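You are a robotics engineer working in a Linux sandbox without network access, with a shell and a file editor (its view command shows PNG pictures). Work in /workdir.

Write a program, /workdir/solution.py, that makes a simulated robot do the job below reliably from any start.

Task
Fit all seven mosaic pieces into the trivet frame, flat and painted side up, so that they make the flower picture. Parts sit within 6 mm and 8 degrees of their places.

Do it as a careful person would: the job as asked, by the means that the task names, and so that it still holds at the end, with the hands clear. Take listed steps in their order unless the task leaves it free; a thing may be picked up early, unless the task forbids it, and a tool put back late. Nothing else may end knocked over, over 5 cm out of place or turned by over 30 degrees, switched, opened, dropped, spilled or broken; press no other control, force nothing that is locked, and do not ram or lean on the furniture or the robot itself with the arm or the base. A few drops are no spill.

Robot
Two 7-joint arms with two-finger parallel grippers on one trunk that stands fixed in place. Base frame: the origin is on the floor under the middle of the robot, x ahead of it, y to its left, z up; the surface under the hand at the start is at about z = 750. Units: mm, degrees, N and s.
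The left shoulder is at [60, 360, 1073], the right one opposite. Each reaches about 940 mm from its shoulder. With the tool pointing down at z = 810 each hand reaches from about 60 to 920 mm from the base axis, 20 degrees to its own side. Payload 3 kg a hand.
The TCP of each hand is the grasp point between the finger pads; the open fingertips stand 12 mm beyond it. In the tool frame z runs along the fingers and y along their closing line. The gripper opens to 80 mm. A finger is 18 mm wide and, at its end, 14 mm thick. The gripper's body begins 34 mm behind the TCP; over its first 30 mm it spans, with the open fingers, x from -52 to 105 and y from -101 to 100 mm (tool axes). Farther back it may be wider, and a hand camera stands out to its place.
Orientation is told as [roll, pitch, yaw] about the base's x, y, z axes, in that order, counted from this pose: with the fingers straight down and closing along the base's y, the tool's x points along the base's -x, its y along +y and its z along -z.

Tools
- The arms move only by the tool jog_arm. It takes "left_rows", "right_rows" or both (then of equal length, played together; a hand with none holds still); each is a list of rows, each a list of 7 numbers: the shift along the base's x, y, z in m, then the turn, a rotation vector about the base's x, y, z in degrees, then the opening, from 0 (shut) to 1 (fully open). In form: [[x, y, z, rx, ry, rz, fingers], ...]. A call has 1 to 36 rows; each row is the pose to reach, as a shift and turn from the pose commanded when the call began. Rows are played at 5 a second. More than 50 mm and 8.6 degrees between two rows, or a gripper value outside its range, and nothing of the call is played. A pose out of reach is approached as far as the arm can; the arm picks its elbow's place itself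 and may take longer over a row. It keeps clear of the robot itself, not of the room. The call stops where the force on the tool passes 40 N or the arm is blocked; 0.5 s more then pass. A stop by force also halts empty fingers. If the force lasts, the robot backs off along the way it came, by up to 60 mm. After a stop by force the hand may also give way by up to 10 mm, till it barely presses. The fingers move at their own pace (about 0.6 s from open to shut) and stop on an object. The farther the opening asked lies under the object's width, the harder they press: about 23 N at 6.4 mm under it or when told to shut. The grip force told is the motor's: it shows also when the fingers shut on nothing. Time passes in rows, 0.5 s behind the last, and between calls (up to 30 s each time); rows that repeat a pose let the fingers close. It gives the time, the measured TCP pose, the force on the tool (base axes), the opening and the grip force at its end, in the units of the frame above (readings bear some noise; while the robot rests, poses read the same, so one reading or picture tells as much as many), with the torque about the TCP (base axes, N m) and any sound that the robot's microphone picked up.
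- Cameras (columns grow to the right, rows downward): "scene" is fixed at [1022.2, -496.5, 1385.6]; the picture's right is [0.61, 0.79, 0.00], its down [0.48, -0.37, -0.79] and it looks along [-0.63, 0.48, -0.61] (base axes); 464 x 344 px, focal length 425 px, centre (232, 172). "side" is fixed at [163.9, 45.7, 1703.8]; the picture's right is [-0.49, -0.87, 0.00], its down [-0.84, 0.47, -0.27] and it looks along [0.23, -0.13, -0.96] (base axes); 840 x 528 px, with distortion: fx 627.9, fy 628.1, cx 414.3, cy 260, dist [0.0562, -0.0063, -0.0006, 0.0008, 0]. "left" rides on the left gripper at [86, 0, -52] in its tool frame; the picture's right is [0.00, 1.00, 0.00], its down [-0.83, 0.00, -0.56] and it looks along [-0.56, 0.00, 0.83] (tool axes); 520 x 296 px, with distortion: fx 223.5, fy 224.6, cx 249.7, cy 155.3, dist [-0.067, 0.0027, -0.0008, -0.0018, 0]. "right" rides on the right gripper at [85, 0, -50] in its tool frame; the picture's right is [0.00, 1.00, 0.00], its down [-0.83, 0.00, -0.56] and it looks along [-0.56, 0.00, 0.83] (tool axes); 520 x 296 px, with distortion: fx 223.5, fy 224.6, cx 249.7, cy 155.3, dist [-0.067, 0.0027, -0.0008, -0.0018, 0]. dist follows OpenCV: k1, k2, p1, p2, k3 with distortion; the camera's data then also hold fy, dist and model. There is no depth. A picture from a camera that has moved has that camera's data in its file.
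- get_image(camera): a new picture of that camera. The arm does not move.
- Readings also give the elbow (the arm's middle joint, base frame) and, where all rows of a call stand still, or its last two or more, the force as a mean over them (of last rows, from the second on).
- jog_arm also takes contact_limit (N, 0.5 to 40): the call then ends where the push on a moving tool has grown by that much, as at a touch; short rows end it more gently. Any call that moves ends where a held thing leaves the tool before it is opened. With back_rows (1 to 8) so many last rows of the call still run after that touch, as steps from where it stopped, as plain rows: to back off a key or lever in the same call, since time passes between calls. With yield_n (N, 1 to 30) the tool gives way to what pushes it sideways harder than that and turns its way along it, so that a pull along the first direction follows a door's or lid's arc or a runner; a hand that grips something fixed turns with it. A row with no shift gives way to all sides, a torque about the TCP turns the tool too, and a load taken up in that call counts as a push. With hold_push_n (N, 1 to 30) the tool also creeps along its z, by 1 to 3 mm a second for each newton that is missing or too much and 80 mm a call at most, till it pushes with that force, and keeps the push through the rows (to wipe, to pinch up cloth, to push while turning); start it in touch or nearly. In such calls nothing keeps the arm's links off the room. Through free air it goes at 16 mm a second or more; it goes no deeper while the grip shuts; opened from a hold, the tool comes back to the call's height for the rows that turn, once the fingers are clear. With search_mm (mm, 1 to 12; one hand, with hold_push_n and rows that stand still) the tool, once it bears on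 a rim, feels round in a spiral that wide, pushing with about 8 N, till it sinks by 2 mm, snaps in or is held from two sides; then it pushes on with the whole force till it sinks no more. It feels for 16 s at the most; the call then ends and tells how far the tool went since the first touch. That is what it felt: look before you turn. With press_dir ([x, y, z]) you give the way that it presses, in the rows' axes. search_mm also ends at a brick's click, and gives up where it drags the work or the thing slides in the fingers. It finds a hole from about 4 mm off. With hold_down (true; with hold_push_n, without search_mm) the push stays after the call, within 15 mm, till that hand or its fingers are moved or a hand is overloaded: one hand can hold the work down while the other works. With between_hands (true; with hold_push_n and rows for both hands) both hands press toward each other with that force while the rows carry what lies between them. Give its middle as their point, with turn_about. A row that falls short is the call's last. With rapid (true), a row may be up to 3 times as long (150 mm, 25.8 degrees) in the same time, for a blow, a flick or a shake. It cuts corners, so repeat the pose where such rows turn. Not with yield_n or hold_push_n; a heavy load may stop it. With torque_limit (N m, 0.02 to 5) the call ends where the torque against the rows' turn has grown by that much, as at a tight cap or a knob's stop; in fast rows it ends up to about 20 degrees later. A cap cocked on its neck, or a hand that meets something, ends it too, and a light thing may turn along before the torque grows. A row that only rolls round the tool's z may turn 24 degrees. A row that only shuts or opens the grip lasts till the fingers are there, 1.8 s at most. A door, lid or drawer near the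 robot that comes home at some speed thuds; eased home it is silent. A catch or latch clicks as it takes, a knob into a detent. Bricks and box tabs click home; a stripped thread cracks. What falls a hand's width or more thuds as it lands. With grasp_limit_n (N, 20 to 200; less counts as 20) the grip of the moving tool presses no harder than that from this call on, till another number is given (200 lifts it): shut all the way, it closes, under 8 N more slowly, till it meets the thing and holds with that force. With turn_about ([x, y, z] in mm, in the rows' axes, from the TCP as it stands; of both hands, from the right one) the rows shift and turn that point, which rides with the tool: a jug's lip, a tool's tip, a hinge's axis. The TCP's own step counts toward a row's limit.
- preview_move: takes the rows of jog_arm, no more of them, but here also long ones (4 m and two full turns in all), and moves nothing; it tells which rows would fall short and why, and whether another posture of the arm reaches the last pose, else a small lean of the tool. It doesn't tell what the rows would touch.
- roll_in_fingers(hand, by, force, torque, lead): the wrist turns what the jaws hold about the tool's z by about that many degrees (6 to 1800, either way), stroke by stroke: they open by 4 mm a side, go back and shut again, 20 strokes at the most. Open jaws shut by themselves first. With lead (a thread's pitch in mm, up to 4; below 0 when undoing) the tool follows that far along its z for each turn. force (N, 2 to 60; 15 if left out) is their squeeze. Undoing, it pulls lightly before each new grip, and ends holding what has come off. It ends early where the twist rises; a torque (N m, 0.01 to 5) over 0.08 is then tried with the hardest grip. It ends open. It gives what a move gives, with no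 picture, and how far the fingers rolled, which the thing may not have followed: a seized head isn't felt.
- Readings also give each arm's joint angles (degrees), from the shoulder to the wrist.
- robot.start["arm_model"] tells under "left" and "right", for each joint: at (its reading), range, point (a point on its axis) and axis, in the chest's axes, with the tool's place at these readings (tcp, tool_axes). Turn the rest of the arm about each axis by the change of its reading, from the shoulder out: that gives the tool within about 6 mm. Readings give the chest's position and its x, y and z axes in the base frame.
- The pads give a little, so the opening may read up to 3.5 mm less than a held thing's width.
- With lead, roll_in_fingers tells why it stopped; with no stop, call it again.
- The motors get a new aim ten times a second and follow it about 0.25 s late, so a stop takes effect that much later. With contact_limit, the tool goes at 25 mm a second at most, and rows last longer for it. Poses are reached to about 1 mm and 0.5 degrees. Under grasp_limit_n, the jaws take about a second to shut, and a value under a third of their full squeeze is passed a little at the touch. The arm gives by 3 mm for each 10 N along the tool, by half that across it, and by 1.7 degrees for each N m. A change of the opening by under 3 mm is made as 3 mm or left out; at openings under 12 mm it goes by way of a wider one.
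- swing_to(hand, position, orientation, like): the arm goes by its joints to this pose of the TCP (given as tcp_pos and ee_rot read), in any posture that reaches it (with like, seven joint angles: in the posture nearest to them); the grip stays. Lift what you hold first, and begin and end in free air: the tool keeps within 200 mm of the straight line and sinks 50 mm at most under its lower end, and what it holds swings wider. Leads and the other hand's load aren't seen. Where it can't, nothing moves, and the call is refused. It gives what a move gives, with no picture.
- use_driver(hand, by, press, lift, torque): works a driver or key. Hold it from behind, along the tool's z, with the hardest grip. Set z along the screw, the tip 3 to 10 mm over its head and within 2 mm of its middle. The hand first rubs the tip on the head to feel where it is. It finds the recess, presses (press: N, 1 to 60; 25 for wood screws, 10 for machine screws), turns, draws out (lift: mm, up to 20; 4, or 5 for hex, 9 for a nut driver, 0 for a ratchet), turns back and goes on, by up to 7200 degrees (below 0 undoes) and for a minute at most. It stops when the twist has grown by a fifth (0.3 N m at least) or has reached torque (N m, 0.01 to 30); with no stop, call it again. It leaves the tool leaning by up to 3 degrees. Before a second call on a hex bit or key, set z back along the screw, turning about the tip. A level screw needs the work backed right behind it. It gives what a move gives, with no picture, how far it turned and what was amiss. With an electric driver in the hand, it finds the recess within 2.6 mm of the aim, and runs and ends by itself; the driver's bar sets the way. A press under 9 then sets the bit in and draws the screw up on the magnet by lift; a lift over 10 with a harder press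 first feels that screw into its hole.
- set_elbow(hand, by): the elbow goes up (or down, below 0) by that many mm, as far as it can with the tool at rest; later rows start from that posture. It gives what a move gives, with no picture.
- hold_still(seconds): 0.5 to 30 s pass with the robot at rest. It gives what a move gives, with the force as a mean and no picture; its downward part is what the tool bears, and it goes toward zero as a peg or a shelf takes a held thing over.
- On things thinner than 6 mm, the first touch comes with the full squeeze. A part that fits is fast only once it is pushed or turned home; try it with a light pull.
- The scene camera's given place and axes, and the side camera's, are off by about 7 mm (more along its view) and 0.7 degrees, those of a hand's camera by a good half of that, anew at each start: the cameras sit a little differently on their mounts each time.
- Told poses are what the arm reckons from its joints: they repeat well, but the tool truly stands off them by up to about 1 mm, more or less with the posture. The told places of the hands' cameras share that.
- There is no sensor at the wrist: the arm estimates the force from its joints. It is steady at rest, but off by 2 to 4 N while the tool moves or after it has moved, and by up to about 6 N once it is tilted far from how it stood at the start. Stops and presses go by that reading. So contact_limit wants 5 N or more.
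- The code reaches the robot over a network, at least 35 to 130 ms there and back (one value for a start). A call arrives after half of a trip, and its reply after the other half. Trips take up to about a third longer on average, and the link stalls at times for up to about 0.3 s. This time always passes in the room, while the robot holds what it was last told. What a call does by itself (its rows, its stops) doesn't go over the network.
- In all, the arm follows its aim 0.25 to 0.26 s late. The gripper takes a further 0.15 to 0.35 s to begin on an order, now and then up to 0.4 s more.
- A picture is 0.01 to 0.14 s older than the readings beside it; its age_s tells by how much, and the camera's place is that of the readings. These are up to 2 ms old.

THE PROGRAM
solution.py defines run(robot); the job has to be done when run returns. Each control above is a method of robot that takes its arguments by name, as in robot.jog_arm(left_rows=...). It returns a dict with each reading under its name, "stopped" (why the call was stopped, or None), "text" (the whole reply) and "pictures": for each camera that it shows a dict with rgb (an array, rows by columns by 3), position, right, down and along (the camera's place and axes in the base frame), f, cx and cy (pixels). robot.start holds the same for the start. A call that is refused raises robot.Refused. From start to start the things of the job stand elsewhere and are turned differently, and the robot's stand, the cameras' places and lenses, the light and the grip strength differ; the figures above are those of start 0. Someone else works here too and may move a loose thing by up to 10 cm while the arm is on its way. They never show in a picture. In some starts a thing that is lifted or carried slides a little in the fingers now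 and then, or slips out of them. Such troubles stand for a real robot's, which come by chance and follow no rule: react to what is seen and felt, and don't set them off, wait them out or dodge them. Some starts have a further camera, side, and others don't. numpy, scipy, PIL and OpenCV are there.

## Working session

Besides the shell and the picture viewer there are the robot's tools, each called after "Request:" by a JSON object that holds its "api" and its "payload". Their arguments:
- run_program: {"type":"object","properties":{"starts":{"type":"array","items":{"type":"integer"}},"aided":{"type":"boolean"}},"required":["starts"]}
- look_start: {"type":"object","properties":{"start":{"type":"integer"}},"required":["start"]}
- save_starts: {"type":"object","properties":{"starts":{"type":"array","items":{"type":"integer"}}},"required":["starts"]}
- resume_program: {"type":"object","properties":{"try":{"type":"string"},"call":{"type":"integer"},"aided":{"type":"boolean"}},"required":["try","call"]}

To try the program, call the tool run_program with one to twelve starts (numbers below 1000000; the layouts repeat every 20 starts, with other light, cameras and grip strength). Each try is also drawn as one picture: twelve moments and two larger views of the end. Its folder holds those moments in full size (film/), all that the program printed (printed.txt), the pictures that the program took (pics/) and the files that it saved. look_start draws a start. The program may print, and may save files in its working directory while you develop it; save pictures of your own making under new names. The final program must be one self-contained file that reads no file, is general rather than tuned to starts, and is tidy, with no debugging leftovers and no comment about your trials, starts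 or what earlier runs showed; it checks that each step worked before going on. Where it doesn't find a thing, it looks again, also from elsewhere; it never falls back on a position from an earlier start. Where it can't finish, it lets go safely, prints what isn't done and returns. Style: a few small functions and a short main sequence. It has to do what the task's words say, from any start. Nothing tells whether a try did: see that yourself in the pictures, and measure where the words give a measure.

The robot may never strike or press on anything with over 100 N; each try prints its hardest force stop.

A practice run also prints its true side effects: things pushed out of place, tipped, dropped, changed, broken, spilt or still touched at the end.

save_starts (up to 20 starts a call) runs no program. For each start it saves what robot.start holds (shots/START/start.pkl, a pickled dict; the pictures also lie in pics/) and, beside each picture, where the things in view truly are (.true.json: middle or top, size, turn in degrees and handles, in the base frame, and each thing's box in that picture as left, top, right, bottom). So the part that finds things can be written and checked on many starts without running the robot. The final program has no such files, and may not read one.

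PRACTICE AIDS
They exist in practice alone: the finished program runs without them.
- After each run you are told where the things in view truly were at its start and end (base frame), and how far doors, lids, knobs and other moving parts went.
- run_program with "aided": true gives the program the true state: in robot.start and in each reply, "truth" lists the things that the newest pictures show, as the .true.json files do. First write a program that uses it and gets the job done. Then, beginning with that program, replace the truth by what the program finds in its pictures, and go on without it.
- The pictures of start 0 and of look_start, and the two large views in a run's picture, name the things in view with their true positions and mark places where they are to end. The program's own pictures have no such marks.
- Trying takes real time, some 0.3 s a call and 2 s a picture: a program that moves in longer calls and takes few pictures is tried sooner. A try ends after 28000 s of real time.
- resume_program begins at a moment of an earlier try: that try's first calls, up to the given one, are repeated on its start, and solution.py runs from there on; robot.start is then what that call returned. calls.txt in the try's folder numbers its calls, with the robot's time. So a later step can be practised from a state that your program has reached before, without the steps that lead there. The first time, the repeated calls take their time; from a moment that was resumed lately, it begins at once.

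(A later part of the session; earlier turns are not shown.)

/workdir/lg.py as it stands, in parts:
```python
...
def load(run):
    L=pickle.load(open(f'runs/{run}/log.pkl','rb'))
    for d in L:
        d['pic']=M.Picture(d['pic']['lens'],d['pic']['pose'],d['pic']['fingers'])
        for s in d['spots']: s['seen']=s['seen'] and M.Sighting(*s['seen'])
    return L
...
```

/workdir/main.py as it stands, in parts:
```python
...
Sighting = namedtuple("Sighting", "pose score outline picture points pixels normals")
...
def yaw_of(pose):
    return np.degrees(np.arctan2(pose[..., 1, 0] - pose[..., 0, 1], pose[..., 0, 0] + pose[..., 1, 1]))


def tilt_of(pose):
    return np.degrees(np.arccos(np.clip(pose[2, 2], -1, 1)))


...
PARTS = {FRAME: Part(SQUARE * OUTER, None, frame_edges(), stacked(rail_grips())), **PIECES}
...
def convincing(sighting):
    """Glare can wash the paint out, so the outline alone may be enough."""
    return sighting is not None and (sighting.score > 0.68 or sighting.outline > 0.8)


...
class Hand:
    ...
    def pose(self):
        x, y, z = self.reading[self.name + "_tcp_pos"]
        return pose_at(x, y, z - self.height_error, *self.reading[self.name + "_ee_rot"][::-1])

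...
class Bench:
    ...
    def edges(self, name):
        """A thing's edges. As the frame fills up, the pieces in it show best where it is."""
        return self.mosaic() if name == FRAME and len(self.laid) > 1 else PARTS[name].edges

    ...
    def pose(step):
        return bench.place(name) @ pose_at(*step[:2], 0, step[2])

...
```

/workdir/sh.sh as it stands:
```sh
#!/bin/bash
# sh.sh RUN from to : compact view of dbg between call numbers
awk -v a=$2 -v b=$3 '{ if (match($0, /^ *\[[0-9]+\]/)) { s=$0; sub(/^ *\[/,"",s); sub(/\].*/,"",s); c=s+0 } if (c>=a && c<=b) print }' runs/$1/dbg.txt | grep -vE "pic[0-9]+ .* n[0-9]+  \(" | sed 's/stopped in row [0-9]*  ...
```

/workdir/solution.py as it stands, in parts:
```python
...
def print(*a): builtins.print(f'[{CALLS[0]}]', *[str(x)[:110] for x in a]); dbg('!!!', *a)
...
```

Request:
{"api": "run_program", "payload": {"starts": [14,13,15,16,0,1,2,3,4,5], "aided": true}}

```text
start 14: the program ran to its end; ended at 789 s after 402 calls; force stops 0; side effects: none; picture: runs/018_start14/film.png
truly, at the start (base frame, mm): trivet frame middle [736.0, -1.0, 756.0], turned -91.0 degrees; mosaic piece middle [611.0, -293.0, 756.0], turned -7.0 degrees; mosaic piece middle [733.0, -155.0, 756.0], turned 167.0 degrees; mosaic piece middle [596.0, -34.0, 756.0], turned 12.0 degrees; mosaic piece middle [629.0, 203.0, 756.0], turned 112.0 degrees; mosaic piece middle [764.0, 144.0, 756.0], turned 50.0 degrees; mosaic piece middle [774.0, -320.0, 756.0], turned 44.0 degrees; mosaic piece middle [632.0, -157.0, 756.0], turned -15.0 degrees
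truly, at the end (base frame, mm): trivet frame middle [716.0, 2.0, 756.0], turned -89.0 degrees; mosaic piece middle [713.0, -2.0, 764.0], turned -89.0 degrees; mosaic piece middle [753.0, 42.0, 764.0], turned -88.0 degrees; mosaic piece middle [761.0, -9.0, 764.0], turned -89.0 degrees; mosaic piece middle [745.0, -41.0, 764.0], turned -89.0 degrees; mosaic piece middle [680.0, -39.0, 764.0], turned -89.0 degrees; mosaic piece middle [671.0, 22.0, 764.0], turned -89.0 degrees; mosaic piece middle [688.0, 44.0, 764.0], turned -89.0 degrees
truly, parts that move: lighter trigger slides from 0 (shut) to 8 (open) mm: -0 at the start, -0 to -0 on the way, -0 at the end; pink booklet cover turns from 0 (shut) to 178 (open) degrees: -0 at the start, -0 to -0 on the way, -0 at the end
[82] The fingers met something beside the trivet frame.
[110] The stem isn't seen where it was expected.
[143] The left hand didn't get there: stopped in row 4 (left hand): the held thing left the tool; the commanded pose
[240] The leaves doesn't go in.
[286] The right hand didn't get there: stopped in row 4 (right hand): the held thing left the tool; the commanded po
[367] The flower centre isn't seen in the fingers.
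[402] The mosaic is complete.
[402] real 785 cpu 136 pictures 107

start 13: the program ran to its end; ended at 324 s after 180 calls; force stops 0; side effects: none; picture: runs/018_start13/film.png
truly, at the start (base frame, mm): trivet frame middle [644.0, 103.0, 756.0], turned -93.0 degrees; mosaic piece middle [632.0, -192.0, 756.0], turned -7.0 degrees; mosaic piece middle [667.0, -115.0, 756.0], turned 102.0 degrees; mosaic piece middle [686.0, 249.0, 756.0], turned 119.0 degrees; mosaic piece middle [527.0, 260.0, 756.0], turned 19.0 degrees; mosaic piece middle [661.0, 345.0, 756.0], turned -51.0 degrees; mosaic piece middle [508.0, -35.0, 756.0], turned 75.0 degrees; mosaic piece middle [453.0, 101.0, 756.0], turned -156.0 degrees; new tea light middle [792.0, 265.0, 761.0], turned -90.0 degrees; new tea light middle [780.0, 210.0, 761.0], turned -90.0 degrees; candle snuffer middle [898.0, 311.0, 759.0], turned -90.0 degrees; amber candle holder middle [850.0, 150.0, 767.0], turned -90.0 degrees; pink booklet cover middle [837.0, -310.0, 753.0], turned to -0.0 degrees (shut 0.0, open 178.0); pink booklet middle [837.0, -309.0, 751.0], turned -98.0 degrees; water bottle middle [955.0, -140.0, 862.0], turned -50.0 degrees
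truly, at the end (base frame, mm): trivet frame middle [644.0, 102.0, 756.0], turned -92.0 degrees; mosaic piece middle [641.0, 97.0, 764.0], turned -93.0 degrees; mosaic piece middle [684.0, 141.0, 764.0], turned -92.0 degrees; mosaic piece middle [688.0, 87.0, 764.0], turned -92.0 degrees; mosaic piece middle [670.0, 57.0, 764.0], turned -92.0 degrees; mosaic piece middle [605.0, 64.0, 764.0], turned -92.0 degrees; mosaic piece middle [600.0, 125.0, 764.0], turned -92.0 degrees; mosaic piece middle [618.0, 146.0, 764.0], turned -92.0 degrees
truly, parts that move: pink booklet cover turns from 0 (shut) to 178 (open) degrees: -0 at the start, -0 to -0 on the way, -0 at the end; lighter trigger slides from 0 (shut) to 8 (open) mm: -0 at the start, -0 to -0 on the way, -0 at the end
[180] The mosaic is complete.
[180] real 398 cpu 45 pictures 47

start 15: the program ran to its end; ended at 481 s after 268 calls; force stops 0; side effects: none; picture: runs/018_start15/film.png
truly, at the start (base frame, mm): trivet frame middle [794.0, 76.0, 756.0], turned -89.0 degrees; mosaic piece middle [712.0, -172.0, 756.0], turned -171.0 degrees; mosaic piece middle [701.0, -65.0, 756.0], turned 58.0 degrees; mosaic piece middle [652.0, 120.0, 756.0], turned -129.0 degrees; mosaic piece middle [763.0, 234.0, 756.0], turned 172.0 degrees; mosaic piece middle [648.0, 216.0, 756.0], turned -78.0 degrees; mosaic piece middle [771.0, -288.0, 756.0], turned -39.0 degrees; mosaic piece middle [818.0, -69.0, 756.0], turned -120.0 degrees
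truly, at the end (base frame, mm): trivet frame middle [757.0, 85.0, 756.0], turned -88.0 degrees; mosaic piece middle [755.0, 81.0, 764.0], turned -88.0 degrees; mosaic piece middle [793.0, 127.0, 764.0], turned -88.0 degrees; mosaic piece middle [803.0, 75.0, 764.0], turned -88.0 degrees; mosaic piece middle [786.0, 43.0, 764.0], turned -88.0 degrees; mosaic piece middle [722.0, 46.0, 764.0], turned -88.0 degrees; mosaic piece middle [712.0, 106.0, 764.0], turned -88.0 degrees; mosaic piece middle [728.0, 127.0, 764.0], turned -88.0 degrees
truly, parts that move: pink booklet cover turns from 0 (shut) to 178 (open) degrees: -0 at the start, -0 to -0 on the way, -0 at the end; lighter trigger slides from 0 (shut) to 8 (open) mm: -0 at the start, -0 to -0 on the way, -0 at the end
[51] The top petals isn't seen where it was expected.
[268] The mosaic is complete.
[268] real 532 cpu 59 pictures 69

start 16: the program ran to its end; ended at 330 s after 190 calls; force stops 0; side effects: none; picture: runs/018_start16/film.png
truly, at the start (base frame, mm): trivet frame middle [684.0, 42.0, 756.0], turned -88.0 degrees; mosaic piece middle [490.0, -268.0, 756.0], turned -118.0 degrees; mosaic piece middle [624.0, -152.0, 756.0], turned 21.0 degrees; mosaic piece middle [615.0, 244.0, 756.0], turned -90.0 degrees; mosaic piece middle [541.0, 42.0, 756.0], turned -32.0 degrees; mosaic piece middle [520.0, 178.0, 756.0], turned -4.0 degrees; mosaic piece middle [606.0, -260.0, 756.0], turned -75.0 degrees; mosaic piece middle [458.0, -104.0, 756.0], turned -173.0 degrees; new tea light middle [780.0, 160.0, 761.0], turned -90.0 degrees; new tea light middle [792.0, 215.0, 761.0], turned -90.0 degrees
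truly, at the end (base frame, mm): trivet frame middle [685.0, 41.0, 756.0], turned -87.0 degrees; mosaic piece middle [682.0, 37.0, 764.0], turned -88.0 degrees; mosaic piece middle [720.0, 83.0, 764.0], turned -87.0 degrees; mosaic piece middle [730.0, 30.0, 764.0], turned -87.0 degrees; mosaic piece middle [714.0, -1.0, 764.0], turned -87.0 degrees; mosaic piece middle [649.0, 0.0, 764.0], turned -87.0 degrees; mosaic piece middle [639.0, 60.0, 764.0], turned -88.0 degrees; mosaic piece middle [655.0, 82.0, 764.0], turned -88.0 degrees
truly, parts that move: lighter trigger slides from 0 (shut) to 8 (open) mm: -0 at the start, -0 to -0 on the way, -0 at the end; pink booklet cover turns from 0 (shut) to 178 (open) degrees: -0 at the start, -0 to -0 on the way, -0 at the end
[190] The mosaic is complete.
[190] real 393 cpu 43 pictures 49

start 0: the program ran to its end; ended at 302 s after 176 calls; force stops 0; side effects: none; picture: runs/018_start0/film.png
truly, at the start (base frame, mm): trivet frame middle [592.0, 1.0, 756.0], turned -88.0 degrees; mosaic piece middle [418.0, -155.0, 756.0], turned -105.0 degrees; mosaic piece middle [497.0, -376.0, 756.0], turned -168.0 degrees; mosaic piece middle [633.0, 138.0, 756.0], turned 28.0 degrees; mosaic piece middle [470.0, 184.0, 756.0], turned -85.0 degrees; mosaic piece middle [452.0, 5.0, 756.0], turned 2.0 degrees; mosaic piece middle [583.0, -281.0, 756.0], turned -162.0 degrees; mosaic piece middle [588.0, -149.0, 756.0], turned 20.0 degrees; new tea light middle [742.0, 165.0, 761.0], turned -90.0 degrees; new tea light middle [730.0, 110.0, 761.0], turned -90.0 degrees; candle snuffer middle [848.0, 211.0, 759.0], turned -90.0 degrees; amber candle holder middle [800.0, 50.0, 767.0], turned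 -90.0 degrees; lid middle [905.0, -240.0, 969.0], turned -50.0 degrees; pink booklet cover middle [787.0, -410.0, 753.0], turned to -0.0 degrees (shut 0.0, open 178.0); pink booklet middle [787.0, -409.0, 751.0], turned -98.0 degrees; lighter trigger middle [959.0, 205.0, 760.0], slid to -0.0 (shut 0.0, open 8.0)
truly, at the end (base frame, mm): trivet frame middle [593.0, 3.0, 756.0], turned -87.0 degrees; mosaic piece middle [589.0, -1.0, 764.0], turned -87.0 degrees; mosaic piece middle [629.0, 45.0, 764.0], turned -87.0 degrees; mosaic piece middle [638.0, -7.0, 764.0], turned -88.0 degrees; mosaic piece middle [622.0, -39.0, 764.0], turned -88.0 degrees; mosaic piece middle [557.0, -38.0, 764.0], turned -87.0 degrees; mosaic piece middle [547.0, 21.0, 764.0], turned -87.0 degrees; mosaic piece middle [563.0, 45.0, 764.0], turned -88.0 degrees
truly, parts that move: pink booklet cover turns from 0 (shut) to 178 (open) degrees: -0 at the start, -0 to -0 on the way, -0 at the end; lighter trigger slides from 0 (shut) to 8 (open) mm: -0 at the start, -0 to -0 on the way, -0 at the end
[176] The mosaic is complete.
[176] real 351 cpu 39 pictures 45

start 1: the program ran to its end; ended at 408 s after 223 calls; force stops 0; side effects: none; picture: runs/018_start1/film.png
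truly, at the start (base frame, mm): trivet frame middle [727.0, 6.0, 756.0], turned -154.0 degrees; mosaic piece middle [588.0, -301.0, 756.0], turned -24.0 degrees; mosaic piece middle [574.0, 138.0, 756.0], turned 98.0 degrees; mosaic piece middle [783.0, 275.0, 756.0], turned -25.0 degrees; mosaic piece middle [595.0, 214.0, 756.0], turned -76.0 degrees; mosaic piece middle [582.0, 304.0, 756.0], turned 0.0 degrees; mosaic piece middle [616.0, -196.0, 756.0], turned 140.0 degrees; mosaic piece middle [685.0, -302.0, 756.0], turned 85.0 degrees; new tea light middle [892.0, 215.0, 761.0], turned -90.0 degrees; new tea light middle [880.0, 160.0, 761.0], turned -90.0 degrees
truly, at the end (base frame, mm): trivet frame middle [729.0, 7.0, 756.0], turned -154.0 degrees; mosaic piece middle [727.0, 3.0, 764.0], turned -64.0 degrees; mosaic piece middle [744.0, 60.0, 764.0], turned -64.0 degrees; mosaic piece middle [774.0, 16.0, 764.0], turned -64.0 degrees; mosaic piece middle [773.0, -20.0, 764.0], turned -64.0 degrees; mosaic piece middle [712.0, -44.0, 764.0], turned -65.0 degrees; mosaic piece middle [679.0, 6.0, 764.0], turned -64.0 degrees; mosaic piece middle [684.0, 33.0, 764.0], turned -64.0 degrees
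truly, parts that move: pink booklet cover turns from 0 (shut) to 178 (open) degrees: -0 at the start, -0 to -0 on the way, -0 at the end; lighter trigger slides from 0 (shut) to 8 (open) mm: -0 at the start, -0 to -0 on the way, -0 at the end
[23] The right hand didn't feel a piece where it was seen.
[223] The mosaic is complete.
[223] real 474 cpu 54 pictures 56

start 2: the program ran to its end; ended at 377 s after 208 calls; force stops 0; side effects: none; picture: runs/018_start2/film.png
truly, at the start (base frame, mm): trivet frame middle [706.0, 103.0, 756.0], turned -93.0 degrees; mosaic piece middle [661.0, -147.0, 756.0], turned 69.0 degrees; mosaic piece middle [604.0, -284.0, 756.0], turned 43.0 degrees; mosaic piece middle [772.0, 239.0, 756.0], turned -174.0 degrees; mosaic piece middle [624.0, 262.0, 756.0], turned 60.0 degrees; mosaic piece middle [587.0, 356.0, 756.0], turned -40.0 degrees; mosaic piece middle [742.0, -283.0, 756.0], turned 125.0 degrees; mosaic piece middle [652.0, -51.0, 756.0], turned 172.0 degrees
truly, at the end (base frame, mm): trivet frame middle [707.0, 103.0, 756.0], turned -92.0 degrees; mosaic piece middle [704.0, 100.0, 764.0], turned -92.0 degrees; mosaic piece middle [745.0, 143.0, 764.0], turned -92.0 degrees; mosaic piece middle [752.0, 91.0, 764.0], turned -92.0 degrees; mosaic piece middle [734.0, 59.0, 764.0], turned -91.0 degrees; mosaic piece middle [669.0, 65.0, 764.0], turned -92.0 degrees; mosaic piece middle [663.0, 126.0, 764.0], turned -92.0 degrees; mosaic piece middle [681.0, 147.0, 764.0], turned -91.0 degrees
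truly, parts that move: lighter trigger slides from 0 (shut) to 8 (open) mm: -0 at the start, -0 to -0 on the way, -0 at the end; pink booklet cover turns from 0 (shut) to 178 (open) degrees: -0 at the start, -0 to -0 on the way, -0 at the end
[23] The right hand didn't feel a piece where it was seen.
[208] The mosaic is complete.
[208] real 443 cpu 49 pictures 53

start 3: the program ran to its end; ended at 412 s after 219 calls; force stops 0; side effects: none; picture: runs/018_start3/film.png
truly, at the start (base frame, mm): trivet frame middle [692.0, 177.0, 756.0], turned -95.0 degrees; mosaic piece middle [604.0, -150.0, 756.0], turned 17.0 degrees; mosaic piece middle [773.0, 25.0, 756.0], turned 175.0 degrees; mosaic piece middle [752.0, 347.0, 756.0], turned 65.0 degrees; mosaic piece middle [655.0, 381.0, 756.0], turned -180.0 degrees; mosaic piece middle [578.0, 321.0, 756.0], turned 0.0 degrees; mosaic piece middle [711.0, -125.0, 756.0], turned 116.0 degrees; mosaic piece middle [566.0, 27.0, 756.0], turned -15.0 degrees; new tea light middle [880.0, 260.0, 761.0], turned -90.0 degrees; new tea light middle [892.0, 315.0, 761.0], turned -90.0 degrees
truly, at the end (base frame, mm): trivet frame middle [692.0, 176.0, 756.0], turned -96.0 degrees; mosaic piece middle [688.0, 173.0, 764.0], turned -97.0 degrees; mosaic piece middle [734.0, 212.0, 764.0], turned -96.0 degrees; mosaic piece middle [735.0, 159.0, 764.0], turned -96.0 degrees; mosaic piece middle [715.0, 129.0, 764.0], turned -96.0 degrees; mosaic piece middle [650.0, 141.0, 764.0], turned -96.0 degrees; mosaic piece middle [649.0, 202.0, 764.0], turned -96.0 degrees; mosaic piece middle [669.0, 222.0, 764.0], turned -96.0 degrees
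truly, parts that move: lighter trigger slides from 0 (shut) to 8 (open) mm: -0 at the start, -0 to -0 on the way, -0 at the end; pink booklet cover turns from 0 (shut) to 178 (open) degrees: -0 at the start, -0 to -0 on the way, -0 at the end
[91] The left hand didn't get there: stopped in row 4 (left hand): the held thing left the tool; the commanded pose
[219] The mosaic is complete.
[219] real 437 cpu 49 pictures 55

start 4: the program ran to its end; ended at 348 s after 206 calls; force stops 0; side effects: none; picture: runs/018_start4/film.png
truly, at the start (base frame, mm): trivet frame middle [607.0, 55.0, 756.0], turned 3.0 degrees; mosaic piece middle [487.0, -300.0, 756.0], turned -61.0 degrees; mosaic piece middle [626.0, -151.0, 756.0], turned 23.0 degrees; mosaic piece middle [585.0, 305.0, 756.0], turned 157.0 degrees; mosaic piece middle [450.0, 59.0, 756.0], turned 162.0 degrees; mosaic piece middle [534.0, 214.0, 756.0], turned -21.0 degrees; mosaic piece middle [472.0, -188.0, 756.0], turned -89.0 degrees; mosaic piece middle [449.0, -72.0, 756.0], turned 160.0 degrees; new tea light middle [730.0, 160.0, 761.0], turned -90.0 degrees; lid middle [905.0, -190.0, 969.0], turned -50.0 degrees; new tea light middle [742.0, 215.0, 761.0], turned -90.0 degrees; pink booklet cover middle [787.0, -360.0, 753.0], turned to -0.0 degrees (shut 0.0, open 178.0); pink booklet middle [787.0, -359.0, 751.0], turned -98.0 degrees; water bottle middle [905.0, -190.0, 862.0], turned -50.0 degrees; candle glass middle [870.0, -302.0, 780.0], turned -90.0 degrees; amber candle holder middle [800.0, 100.0, 767.0], turned -90.0 degrees
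truly, at the end (base frame, mm): trivet frame middle [607.0, 54.0, 756.0], turned 3.0 degrees; mosaic piece middle [604.0, 50.0, 764.0], turned -87.0 degrees; mosaic piece middle [642.0, 97.0, 764.0], turned -87.0 degrees; mosaic piece middle [652.0, 46.0, 764.0], turned -87.0 degrees; mosaic piece middle [637.0, 12.0, 764.0], turned -87.0 degrees; mosaic piece middle [571.0, 13.0, 764.0], turned -87.0 degrees; mosaic piece middle [561.0, 74.0, 764.0], turned -87.0 degrees; mosaic piece middle [577.0, 96.0, 764.0], turned -87.0 degrees
truly, parts that move: pink booklet cover turns from 0 (shut) to 178 (open) degrees: -0 at the start, -0 to -0 on the way, -0 at the end; lighter trigger slides from 0 (shut) to 8 (open) mm: -0 at the start, -0 to -0 on the way, -0 at the end
[105] The leaves isn't seen where it was expected.
[206] The mosaic is complete.
[206] real 425 cpu 51 pictures 57

start 5: the program ran to its end; ended at 376 s after 206 calls; force stops 0; side effects: none; picture: runs/018_start5/film.png
truly, at the start (base frame, mm): trivet frame middle [751.0, 68.0, 756.0], turned -9.0 degrees; mosaic piece middle [588.0, -139.0, 756.0], turned -74.0 degrees; mosaic piece middle [763.0, -97.0, 756.0], turned 13.0 degrees; mosaic piece middle [728.0, 380.0, 756.0], turned 150.0 degrees; mosaic piece middle [738.0, 230.0, 756.0], turned -116.0 degrees; mosaic piece middle [591.0, 399.0, 756.0], turned 54.0 degrees; mosaic piece middle [778.0, -224.0, 756.0], turned -103.0 degrees; mosaic piece middle [626.0, 248.0, 756.0], turned 34.0 degrees
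truly, at the end (base frame, mm): trivet frame middle [745.0, 78.0, 756.0], turned -8.0 degrees; mosaic piece middle [742.0, 74.0, 764.0], turned -98.0 degrees; mosaic piece middle [788.0, 113.0, 764.0], turned -98.0 degrees; mosaic piece middle [788.0, 60.0, 764.0], turned -98.0 degrees; mosaic piece middle [767.0, 31.0, 764.0], turned -98.0 degrees; mosaic piece middle [703.0, 44.0, 764.0], turned -98.0 degrees; mosaic piece middle [705.0, 104.0, 764.0], turned -99.0 degrees; mosaic piece middle [724.0, 125.0, 764.0], turned -98.0 degrees
truly, parts that move: pink booklet cover turns from 0 (shut) to 178 (open) degrees: -0 at the start, -0 to -0 on the way, -0 at the end; lighter trigger slides from 0 (shut) to 8 (open) mm: -0 at the start, -0 to -0 on the way, -0 at the end
[206] The mosaic is complete.
[206] real 450 cpu 44 pictures 51
```

Request:
{"api": "look_start", "payload": {"start": 4}}

```text
clock: 0.0
left_tcp_pos: [515.4, 174.1, 1059.7]
left_ee_rot: [0.0, 0.0, -0.1]
left_contact_force: [0.0, 0.0, 0.0]
left_wrist_torque: [0.0, 0.0, 0.0]
left_width: 80.0
left_gripper_force: 0.0
left_joint angles: [16.8, -8.7, 5.2, 130.3, 0.9, 58.4, 21.4]
left_elbow: [90.1, 343.0, 1398.0]
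right_tcp_pos: [536.4, -217.3, 1009.2]
right_ee_rot: [0.0, 0.0, -0.1]
right_contact_force: [0.0, 0.0, 0.0]
right_wrist_torque: [0.0, 0.0, 0.0]
right_width: 80.0
right_gripper_force: 0.1
right_joint angles: [11.7, -4.2, 5.0, 133.3, 0.5, 50.9, 16.4]
right_elbow: [115.9, -340.8, 1394.1]
chest position: [-0.0, -0.2, 1073.1]
chest axes: [[1.0, -0.0002, 0.0], [0.0002, 1.0, 0.0], [0.0, 0.0, 1.0]]
pictures: runs/019_start4/pics/000_scene.png, runs/019_start4/pics/000_right.png, runs/019_start4/pics/000_left.png, runs/019_start4/pics/000_side.png
```

```bash
cd /workdir && ls; ls runs/018_start4 runs/018_start4/pics | head -40; ./sh.sh 018_start14 60 125
```

```text
asm0.pkl
asm0.py
ba0.pkl
ba0.py
cal_shots.pkl
chroma.py
dbg.txt
debug.txt
dev.py
draw.py
e20.py
ed.py
edit1.py
edit2.py
explib.py
fitmodel.py
lg.py
lst.py
main.py
main_v1.py
main_v2.py
main_v3.py
model1.pkl
mont.py
part1_backup.py
part2.py
part3.txt
pics
runlib_survey.py
runs
sh.sh
shots
solution.py
start0
t_align.py
t_align2.py
t_align3.py
t_frame.py
t_frame2.py
t_plan.py
t_prof.py
t_reach.py
t_res.py
t_rim.py
t_rim2.py
t_rim3.py
t_rim4.py
t_vis.py
test_slide.txt
tex0.py
v
runs/018_start4:
calls.txt
dbg.txt
film
film.png
log.pkl
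pics
printed.txt
solution.py

runs/018_start4/pics:
000_left.json
000_left.png
000_right.json
000_right.png
000_scene.json
000_scene.png
000_side.json
000_side.png
003_left.json
003_left.png
006_left.json
006_left.png
013_left.json
013_left.png
015_left.json
015_left.png
018_left.json
018_left.png
020_left.json
020_left.png
024_right.json
024_right.png
027_right.json
027_right.png
034_right.json
034_right.png
036_right.json
036_right.png
039_right.json
    [63] ease [ 0.1  0.3  0.2 -0.1  0.1  0.3] F [-1.0, 1.1, 0.1] w 58.0
    width 49.1 43.8 yaw 76
    pic20 two dots      0.88/0.70 n286 [ 0.7  1.4 -0.1  0.3  0.4 -0.3] (758.2,48.4,790.1 yaw -89.2 tilt 0.6)
    follow [0. 0. 0.]
    entry [ 2.2 -2.2  0.   0.   0.   0. ] gap 3.2
    [69] ease [ 1.  -0.3  0.1 -0.  -0.1 -0.1] F [0.6, -1.4, -0.6] w 49.1
    [70] ease [-0.2 -0.3  0.1 -0.  -0.1 -0.2] F [-0.8, -1.7, 0.0] w 49.1
    [71] ease [-0.2 -0.4  0.7 -0.1 -0.1  0.3] F [-0.4, -0.5, 0.3] w 49.1
[73] EXAMINE two dots
    pic21 two dots      0.99/1.00 n339 [ 1.3 -0.6  0.4 -0.2 -1.  -0.5] (759.9,47.8,770.3 yaw -88.9 tilt 1.1)
    -> (759.9,47.8,770.3 yaw -88.9 tilt 1.1) seated [ 2.6  0.7  0.3 -0.3 -1.1 -0.2]
    pic22 trivet frame  0.99/0.99 n263 [ 2.   1.2 -0.7 -0.3  0.  -1.5] (722.0,4.8,761.3 yaw -90.1 tilt 0.3)
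    pic22 two dots      1.00/1.00 n341 [ 0.3 -0.5 -0.4 -0.   0.   0. ] (760.2,47.3,769.6 yaw -88.9 tilt 0.0)
    enclose [0. 0.] frame err [ 1.  -0.2 -1.1]
    LAID two d[-0.  -0.1  1.3] strays []
[77] t=158.1 GRASP trivet frame left cost 0.0 w 12.5 grip (-72.8,0.0,9.3 yaw 90.0 tilt 0.0) to place
    [82] stop: touch [ 0.4 -0.3 10.9  0.  -0.1  0.3] [0.9, 0.4, -1.9] w 20.2
    [82] ease [ 0.4 -0.3 10.9  0.  -0.1  0.3] F [0.9, 0.4, -1.9] w 20.2
!!! The fingers met something beside the trivet frame.
[94] SURVEY 
    trivet frame (724.6,3.2,762.0 yaw -88.1 tilt 0.0) 
    side petals (627.4,205.7,762.0 yaw 112.4 tilt 0.0) 
    three dots (767.8,145.1,762.0 yaw 51.0 tilt 0.0) 
    leaves (626.9,-151.0,768.1 yaw -16.6 tilt 1.9) 
    top petals (594.1,-28.5,762.0 yaw 9.8 tilt 0.0) 
    stem (585.7,-45.0,788.0 yaw -168.0 tilt 1.1) 
    flower centre (609.9,-291.1,762.0 yaw -8.1 tilt 0.0) ['two dots']
[94] EXAMINE stem
    pic27 stem          0.71/0.78 n230 [  3.   14.7 -16.6  -7.1   8.2   0.6] (588.7,-30.4,771.5 yaw -167.4 tilt 11.9)
    pic28 stem          0.70/0.75 n225 [  4.7  11.2 -16.9  -3.4  10.3   5.2] (590.4,-33.8,771.2 yaw -162.7 tilt 11.9)
    pic29 stem          0.56/0.62 n175 [ 18.   22.6 -11.9 -41.6   7.1   0.6] (603.8,-22.5,776.1 yaw -167.7 tilt 42.8)
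    pic30 stem          0.70/0.64 n221 [  9.1   8.2 -15.8  -1.2  18.7  12.5] (594.8,-36.8,772.3 yaw -155.3 tilt 19.7)
    -> (588.7,-30.4,771.5 yaw -167.4 tilt 11.9) NOT SEATED [-86.2 -47.6   1.5 -12.7   2.4 -79. ]
[102] EXAMINE leaves
    pic31 leaves        0.98/0.97 n290 [ 3.3  2.3 -6.4  2.1  0.4  1.1] (630.2,-148.7,761.8 yaw -15.5 tilt 1.1)
    -> (630.2,-148.7,761.8 yaw -15.5 tilt 1.1) NOT SEATED [ -71.7 -199.3   -8.2    1.     0.7   72.6]
    pic32 trivet frame  0.98/0.98 n260 [-2.5  2.2 -0.4 -0.3  0.  -2. ] (722.1,5.4,761.6 yaw -90.0 tilt 0.3)
    pic32 two dots      0.99/1.00 n339 [ 0.4 -0.4 -0.4  0.   0.1 -0.2] (760.7,47.5,769.6 yaw -89.0 tilt 0.1)
    enclose [0. 0.] frame err [ 1.1  0.4 -1. ]
    LAID two d[0.4 0.3 1.1] strays ['stem']
[106] t=242.9 GRASP stem right cost 16.2 w 41.9 grip (0.0,4.6,6.5 yaw 0.0 tilt 0.0) to (601.4,59.1,762.0 yaw 90.0 tilt 0.0)
    pic33 stem          NONE
    pic34 stem          NONE
!!! The stem isn't seen where it was expected.
[120] SURVEY 
    trivet frame (724.6,3.1,762.0 yaw -88.2 tilt 0.0) 
    side petals (627.4,205.6,762.0 yaw 112.3 tilt 0.0) 
    three dots (767.8,145.0,762.0 yaw 50.9 tilt 0.0) 
    leaves (630.2,-147.9,762.0 yaw -15.6 tilt 0.0) 
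    top petals (594.0,-28.8,762.0 yaw 10.1 tilt 0.0) 
    flower centre (609.8,-291.3,762.0 yaw -8.1 tilt 0.0) 
    stem (779.9,-319.3,762.0 yaw 42.9 tilt 0.0) ['two dots']
    pic39 trivet frame  0.84/0.84 n225 [ -2.4   1.6  -1.3   0.1  -0.1 -91.9] (722.2,4.7,760.7 yaw 179.9 tilt 0.1)
    pic40 trivet frame  0.98/0.98 n260 [-2.5  2.  -0.4 -0.3 -0.  -1.9] (722.1,5.1,761.6 yaw -90.1 tilt 0.3)
    pic40 two dots      1.00/1.00 n341 [-0.   0.  -0.4  0.   0.   0. ] (760.6,47.3,769.6 yaw -89.0 tilt 0.0)
    enclose [0. 0.] frame err [ 1.1  0.1 -1.1]
    LAID two d[0.4 0.3 1.1] strays []
[125] t=291.3 GRASP trivet frame left cost 2.5 w 12.5 grip (-25.0,-72.8,9.3 yaw -0.0 tilt 0.0) to place
```

View /workdir/runs/019_start4/pics/000_side.png

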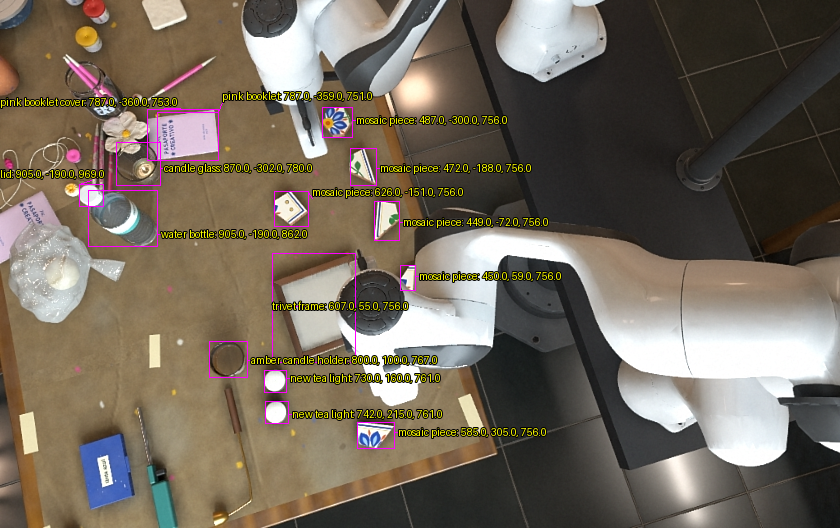

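```bash
cd /workdir && ./sh.sh 018_start14 0 62; grep -n "pic2[3-6] " runs/018_start14/dbg.txt; cat runs/019_start4/pics/000_side.json | head -60; ls runs/019_start4/pics
```

```text
    [7] stop: touch [0.4 0.1 7.1 0.1 0.1 0.2] [1.1, -1.8, 0.3] w 0.0
    [7] ease [0.4 0.1 7.1 0.1 0.1 0.2] F [1.1, -1.8, 0.3] w 0.0
    pic2 side petals   0.91/0.80 n320 [ 1.4 -0.3  1.2 -0.2  0.2  0.4] (630.7,211.7,763.2 yaw 111.5 tilt 0.3)
    pic3 side petals   0.99/0.99 n350 [-2.5  0.2 -0.2  0.   0.1  0.5] (626.8,212.2,761.8 yaw 111.6 tilt 0.1)
    pic4 side petals   0.94/0.86 n332 [ 1.9 -1.3  0.1 -0.4 -0.   0.3] (631.2,210.8,762.1 yaw 111.5 tilt 0.4)
    pic5 side petals   0.92/0.81 n325 [ 2.4 -5.5 -0.1 -0.3 -0.3  0.5] (631.7,206.5,761.9 yaw 111.7 tilt 0.4)
CALIB left -0.9 [-3.76, 0.28, 0.54, 0.46, -0.05, -1.26]
    [23] stop: touch [-0.  -0.4  7.7  0.   0.   0. ] [-0.3, 0.7, 0.3] w 0.0
    [23] ease [-0.  -0.4  7.7  0.   0.   0. ] F [-0.3, 0.7, 0.3] w 0.0
    pic8 two dots      1.00/1.00 n340 [ 1.1  0.1 -1.6 -0.1  0.  -0. ] (735.4,-155.4,760.4 yaw 166.9 tilt 0.1)
    pic9 two dots      1.00/0.99 n340 [ 2.4  0.7 -2.4  0.   0.1 -0.1] (736.7,-154.8,759.6 yaw 166.9 tilt 0.1)
    pic10 two dots      1.00/1.00 n341 [ 1.6  0.2 -2.2 -0.1  0.1 -0.1] (735.9,-155.4,759.8 yaw 166.9 tilt 0.1)
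    pic11 two dots      1.00/1.00 n341 [ 1.5 -1.3 -2.2 -0.1 -0.  -0.1] (735.8,-156.8,759.8 yaw 166.9 tilt 0.1)
CALIB right -0.3 [-1.25, 0.46, -1.72, -0.2, 0.08, 0.77]
[42] SURVEY 
    trivet frame (739.4,-2.6,762.0 yaw -89.9 tilt 0.0) 
    two dots (737.1,-155.7,762.0 yaw 166.1 tilt 0.0) 
    side petals (627.6,205.4,765.7 yaw 112.3 tilt 8.1) 
    three dots (767.2,145.0,762.0 yaw 51.0 tilt 0.0) 
    leaves (630.6,-147.8,762.0 yaw -15.7 tilt 0.0) 
    top petals (594.5,-28.6,762.0 yaw 9.8 tilt 0.0) 
    stem (780.5,-319.2,762.0 yaw 43.1 tilt 0.0) 
    flower centre (610.4,-288.8,762.0 yaw -8.1 tilt 0.0) []
[42] EXAMINE side petals
    pic16 side petals   0.92/0.85 n325 [ 0.   3.1 -2.3 -8.6  4.1  0.1] (627.6,208.4,763.4 yaw 112.4 tilt 1.7)
    -> (627.6,208.4,763.4 yaw 112.4 tilt 1.7) NOT SEATED [-137.8  259.4   -6.6   -2.2   -1.1 -157.7]
    pic17 trivet frame  0.99/0.99 n320 [-4.1  0.8 -0.5  0.1  0.2 -0. ] (735.3,-1.8,761.5 yaw -89.9 tilt 0.2)
    enclose [0. 0.] frame err [-0.7 -0.8  1.1]
    LAID strays []
[48] t=107.4 GRASP trivet frame left cost 0.0 w 12.5 grip (-72.8,0.0,9.3 yaw 90.0 tilt 0.0) to place
    [52] ease [-0.2 -0.3 -0.2  0.1  0.1 -0.2] F [2.1, 0.0, -0.6] w 20.1
    width 12.6 44.4 yaw 0
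    pic18 trivet frame  1.00/1.00 n323 [ 0.6  0.  -0.1 -0.2  0.   0.9] (720.0,3.6,761.8 yaw -88.7 tilt 0.2)
    enclose [0. 0.] frame err [-1.  -0.4  1.3]
    LAID strays []
[58] t=126.7 GRASP two dots right cost 13.7 w 50.4 grip (2.3,-14.0,6.5 yaw -90.0 tilt 0.0) to place
    pic19 two dots      1.00/1.00 n341 [-0.3 -0.  -0.2  0.2  0.7  0.3] (736.8,-155.7,761.8 yaw 166.4 tilt 0.8)
107:    pic23 side petals   0.94/0.93 n331  (621.9,210.0,771.5 yaw 112.3 tilt 3.4)
108:    pic23 leaves        0.73/0.65 n216  (622.9,211.0,775.1 yaw -67.9 tilt 6.0)
109:    pic23 top petals    0.71/0.53 n217  (602.4,207.8,813.5 yaw 21.6 tilt 19.0)
110:    pic23 stem          0.62/0.54 n200  (601.6,207.1,800.2 yaw -159.1 tilt 12.5)
111:    pic24 trivet frame  0.89/0.89 n233  (724.6,3.2,761.8 yaw 1.9 tilt 0.3)
112:    pic24 three dots    0.99/0.99 n345  (767.1,145.5,764.0 yaw 51.0 tilt 0.3)
113:    pic24 side petals   0.99/1.00 n347  (628.0,205.6,766.2 yaw 112.4 tilt 7.0)
114:    pic24 leaves        0.71/0.62 n210  (632.0,206.7,769.0 yaw -66.6 tilt 12.9)
115:    pic24 top petals    0.64/0.71 n195  (759.2,156.1,783.4 yaw -40.4 tilt 31.6)
116:    pic24 stem          0.61/0.58 n195  (618.8,202.2,773.6 yaw -160.3 tilt 16.5)
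117:    pic25 three dots    0.69/0.51 n146  (586.7,-48.9,779.0 yaw 105.1 tilt 11.5)
118:    pic25 side petals   0.69/0.60 n176  (584.0,-44.4,784.8 yaw 107.0 tilt 10.3)
119:    pic25 leaves        0.93/0.97 n276  (626.9,-151.0,768.1 yaw -16.6 tilt 1.9)
120:    pic25 top petals    0.91/0.94 n202  (591.6,-35.1,769.3 yaw 11.3 tilt 1.2)
121:    pic25 stem          0.85/0.86 n154  (585.7,-45.0,788.0 yaw -168.0 tilt 1.1)
122:    pic25 flower centre 0.78/0.82 n239  (607.8,-289.9,765.7 yaw -8.1 tilt 1.2)
123:    pic26 trivet frame  0.68/0.68 n189  (724.7,-5.0,761.1 yaw 0.0 tilt 0.2)
124:    pic26 side petals   0.66/0.80 n119  (628.0,-145.6,752.3 yaw 167.2 tilt 11.8)
125:    pic26 leaves        0.96/0.93 n284  (630.4,-147.9,762.8 yaw -15.5 tilt 4.5)
126:    pic26 top petals    0.93/0.96 n286  (594.8,-30.1,764.6 yaw 9.8 tilt 2.8)
127:    pic26 stem          0.80/0.90 n258  (779.4,-318.4,763.8 yaw 43.4 tilt 1.0)
128:    pic26 flower centre 0.80/0.76 n245  (609.9,-288.9,761.5 yaw -8.1 tilt 1.0)
{"position": [510.5, 303.2, 2073.8], "right": [-0.9587, 0.2843, 0.0], "down": [0.2774, 0.9355, -0.2188], "along": [-0.0622, -0.2098, -0.9758], "f": 709.6, "cx": 414.3, "cy": 260.0, "fy": 709.8, "dist": [0.0562, -0.0063, -0.0006, 0.0008, 0], "model": "radial", "age_s": 0.035}000_left.json
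000_left.png
000_right.json
000_right.png
000_scene.json
000_scene.png
000_side.json
000_side.png
```

```bash
cd /workdir && cat > t_far.py <<'EOF'
import pickle,glob,numpy as np,main as M
rows=[]
for run in sorted(glob.glob('runs/018_*')):
    L=pickle.load(open(run+'/log.pkl','rb'))
    for k,d in enumerate(L):
        for s in d['spots']:
            if s['seen'] and len(s['args'])>1 and s['args'][1]==240 and s['name']!=M.FRAME and d['truth']:
                seen=M.Sighting(*s['seen'])
                if not M.convincing(seen): continue
                T=[t for t in d['truth'] if 'mosaic' in t['name']]
                # identify by size
                best=min(T,key=lambda t:np.hypot(*(np.array(t['centre'][:2])-seen.pose[:2,3]))) if T else None
                dyaw=(M.yaw_of(seen.pose)-best['yaw']+180)%360-180
                dist=np.hypot(*(np.array(best['centre'][:2])-seen.pose[:2,3]))
                ok=abs(dyaw)<5 and dist<20
                rows.append((ok,len(seen.points)/len(M.PARTS[s['name']].edges.points),seen.score,seen.outline,len(seen.points),s['name'],run[5:],k,seen.pose[2,3],M.tilt_of(seen.pose)))
print({n:len(p.edges.points) for n,p in M.PARTS.items()})
t=np.array([r[1] for r in rows if r[0]]);print(len(t),np.percentile(t,[0,1,5,10,25,50]))
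for r in sorted([r for r in rows if not r[0]],key=lambda r:-r[1])[:25]: print('%d %.2f %.2f %.2f %d %s %s %d z%.0f t%.0f'%r)
print()
for r in sorted([r for r in rows if r[0]],key=lambda r:r[1])[:25]: print('%d %.2f %.2f %.2f %d %s %s %d z%.0f t%.0f'%r)
EOF
python t_far.py; ./sh.sh 018_start14 225 262
```

```text
{'trivet frame': 646, 'two dots': 341, 'three dots': 349, 'side petals': 352, 'leaves': 296, 'top petals': 306, 'stem': 323, 'flower centre': 308}
303 [0.43243243 0.51046406 0.63446706 0.77048638 0.88897316 0.94932432]
0 0.83 0.83 0.84 288 three dots 018_start2 17 z757 t5
0 0.82 0.82 0.83 285 three dots 018_start2 9 z761 t5
0 0.81 0.81 0.88 263 stem 018_start16 0 z746 t31
0 0.81 0.81 0.88 263 stem 018_start16 12 z750 t30
0 0.81 0.81 0.84 277 two dots 018_start3 0 z771 t8
0 0.81 0.81 0.82 283 three dots 018_start2 7 z760 t1
0 0.80 0.80 0.79 272 two dots 018_start15 12 z789 t6
0 0.79 0.79 0.73 270 two dots 018_start0 0 z768 t1
0 0.79 0.79 0.81 270 two dots 018_start13 13 z779 t8
0 0.79 0.79 0.72 276 three dots 018_start4 6 z756 t6
0 0.79 0.79 0.73 275 three dots 018_start5 15 z764 t5
0 0.79 0.79 0.87 254 stem 018_start15 0 z735 t28
0 0.79 0.79 0.80 268 two dots 018_start13 1 z778 t9
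0 0.79 0.79 0.69 268 two dots 018_start16 12 z767 t2
0 0.79 0.79 0.71 274 three dots 018_start16 6 z757 t4
0 0.78 0.78 0.71 267 two dots 018_start15 0 z769 t1
0 0.78 0.78 0.72 273 three dots 018_start16 14 z758 t3
0 0.78 0.78 0.70 273 three dots 018_start3 7 z759 t2
0 0.78 0.78 0.73 273 three dots 018_start4 7 z759 t4
0 0.78 0.78 0.87 252 stem 018_start1 1 z781 t20
0 0.78 0.78 0.89 252 stem 018_start1 15 z783 t20
0 0.78 0.78 0.72 266 two dots 018_start0 12 z773 t2
0 0.78 0.78 0.72 272 three dots 018_start16 7 z762 t4
0 0.78 0.78 0.71 272 three dots 018_start3 15 z766 t2
0 0.78 0.78 0.69 265 two dots 018_start15 13 z768 t5

1 0.43 0.71 0.74 128 leaves 018_start2 16 z769 t8
1 0.46 0.87 0.77 156 two dots 018_start15 6 z767 t1
1 0.51 0.97 0.82 174 two dots 018_start15 14 z764 t1
1 0.51 0.97 0.82 174 two dots 018_start15 22 z762 t1
1 0.52 0.86 0.88 154 leaves 018_start3 13 z760 t0
1 0.52 0.94 0.88 178 two dots 018_start14 14 z764 t2
1 0.55 0.92 0.93 189 two dots 018_start14 6 z761 t0
1 0.56 1.00 0.88 190 two dots 018_start1 1 z763 t2
1 0.56 1.00 0.88 190 two dots 018_start1 15 z764 t2
1 0.56 0.94 0.83 172 top petals 018_start14 78 z772 t1
1 0.60 0.81 0.84 208 three dots 018_start2 14 z763 t3
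1 0.61 0.96 0.95 181 leaves 018_start15 15 z763 t2
1 0.61 0.95 0.93 181 leaves 018_start15 23 z763 t2
1 0.61 0.89 0.91 188 top petals 018_start14 14 z769 t2
1 0.61 0.89 0.91 188 top petals 018_start14 67 z770 t1
1 0.63 1.00 0.92 216 two dots 018_start2 16 z765 t2
1 0.64 0.92 0.91 197 top petals 018_start14 37 z770 t1
1 0.65 0.96 0.96 192 leaves 018_start15 7 z765 t1
1 0.66 0.91 0.94 202 top petals 018_start14 25 z769 t1
1 0.66 0.90 0.94 202 top petals 018_start14 45 z770 t1
1 0.72 0.72 0.79 223 flower centre 018_start13 14 z766 t1
1 0.73 0.73 1.00 249 two dots 018_start3 13 z763 t0
1 0.73 0.73 0.79 225 flower centre 018_start13 6 z763 t1
1 0.74 0.74 0.91 238 stem 018_start14 79 z765 t1
1 0.74 0.74 0.90 240 stem 018_start14 46 z766 t1
    [229] ease [-0.   0.4  0.2 -0.2  0.1 -0. ] F [-0.9, -0.4, 0.0] w 52.0
    width 42.8 43.6 yaw 74
    pic63 leaves        0.85/0.71 n230 [-0.2  0.5  0.4 -0.2  0.  -0.3] (693.8,47.4,790.6 yaw -87.8 tilt 0.5)
    follow [0. 0. 0.]
    entry [ 1.5  0.6 -0.   0.   0.  -0. ] gap 1.6
    [235] ease [ 0.9 -0.3  2.5  0.2  0.2  0.4] F [-1.5, -1.5, 3.3] w 42.8
    pic64 leaves        0.86/0.74 n234 [ 0.  -0.2 -0.1 -0.   0.1 -0. ] (694.1,47.0,789.7 yaw -87.3 tilt 0.1)
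    follow [0. 0. 0.]
    entry [ 1.5  0.6 -0.   0.   0.  -0. ] gap 1.6
    [240] stop: touch [ 0.4 -0.2  2.5 -0.   0.1 -0.2] [1.1, -0.9, -0.1] w 42.8
    [240] ease [ 0.4 -0.2  2.5 -0.   0.1 -0.2] F [1.1, -0.9, -0.1] w 42.8
!!! The leaves doesn't go in.
    [244] stop: touch [ 0.3  0.1  4.4 -0.  -0.1 -0. ] [0.2, 0.2, 0.4] w 42.8
    [244] ease [ 0.3  0.1  4.4 -0.  -0.1 -0. ] F [0.2, 0.2, 0.4] w 42.8
[256] SURVEY 
    trivet frame (721.3,-1.3,762.0 yaw -87.5 tilt 0.0) 
    leaves (625.5,-151.3,767.6 yaw -18.2 tilt 1.5) 
    top petals (594.2,-28.4,762.0 yaw 9.8 tilt 0.0) 
    flower centre (610.1,-288.5,762.0 yaw -8.0 tilt 0.0) 
    stem (780.1,-319.1,762.0 yaw 42.8 tilt 0.0) ['three dots', 'side petals', 'two dots']
[256] EXAMINE leaves
    pic69 leaves        0.99/0.99 n293 [ 2.9  2.1 -5.5  1.  -0.5  0.6] (628.4,-149.2,762.2 yaw -17.7 tilt 0.5)
    -> (628.4,-149.2,762.2 yaw -17.7 tilt 0.5) NOT SEATED [ -69.8 -195.1   -7.8   -0.4    0.3   69.9]
    pic70 trivet frame  0.99/0.97 n1027 [-2.4  2.1 -0.2  0.2 -0.3 -1.9] (718.9,0.7,761.8 yaw -89.4 tilt 0.3)
    pic70 three dots    0.99/0.99 n347 [ 0.   0.  -0.4  0.1 -0.1 -0.1] (679.3,-41.5,769.6 yaw -89.6 tilt 0.1)
    pic70 side petals   0.96/0.90 n338 [-0.1  0.1 -0.  -0.1 -0.  -0.3] (745.7,-47.4,770.0 yaw -89.6 tilt 0.1)
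    pic70 two dots      1.00/1.00 n340 [-0.1 -0.   0.3  0.1 -0.1  0. ] (757.1,43.4,770.3 yaw -89.0 tilt 0.1)
    enclose [0. 0.] frame err [ 0.9 -0.3 -0.4]
    LAID three[ 0.1 -0.6 -0.2] side [ 0.   0.4 -0.3] two d[0.4 0.5 0.4] strays []
[260] t=535.6 GRASP leaves right cost 7.8 w 45.6 grip (2.2,0.6,6.5 yaw 106.2 tilt 0.0) to place
    pic71 leaves        0.97/0.97 n287 [ 0.2  0.5 -0.8  0.8  0.6  0.3] (628.6,-148.7,761.4 yaw -17.3 tilt 0.7)
```

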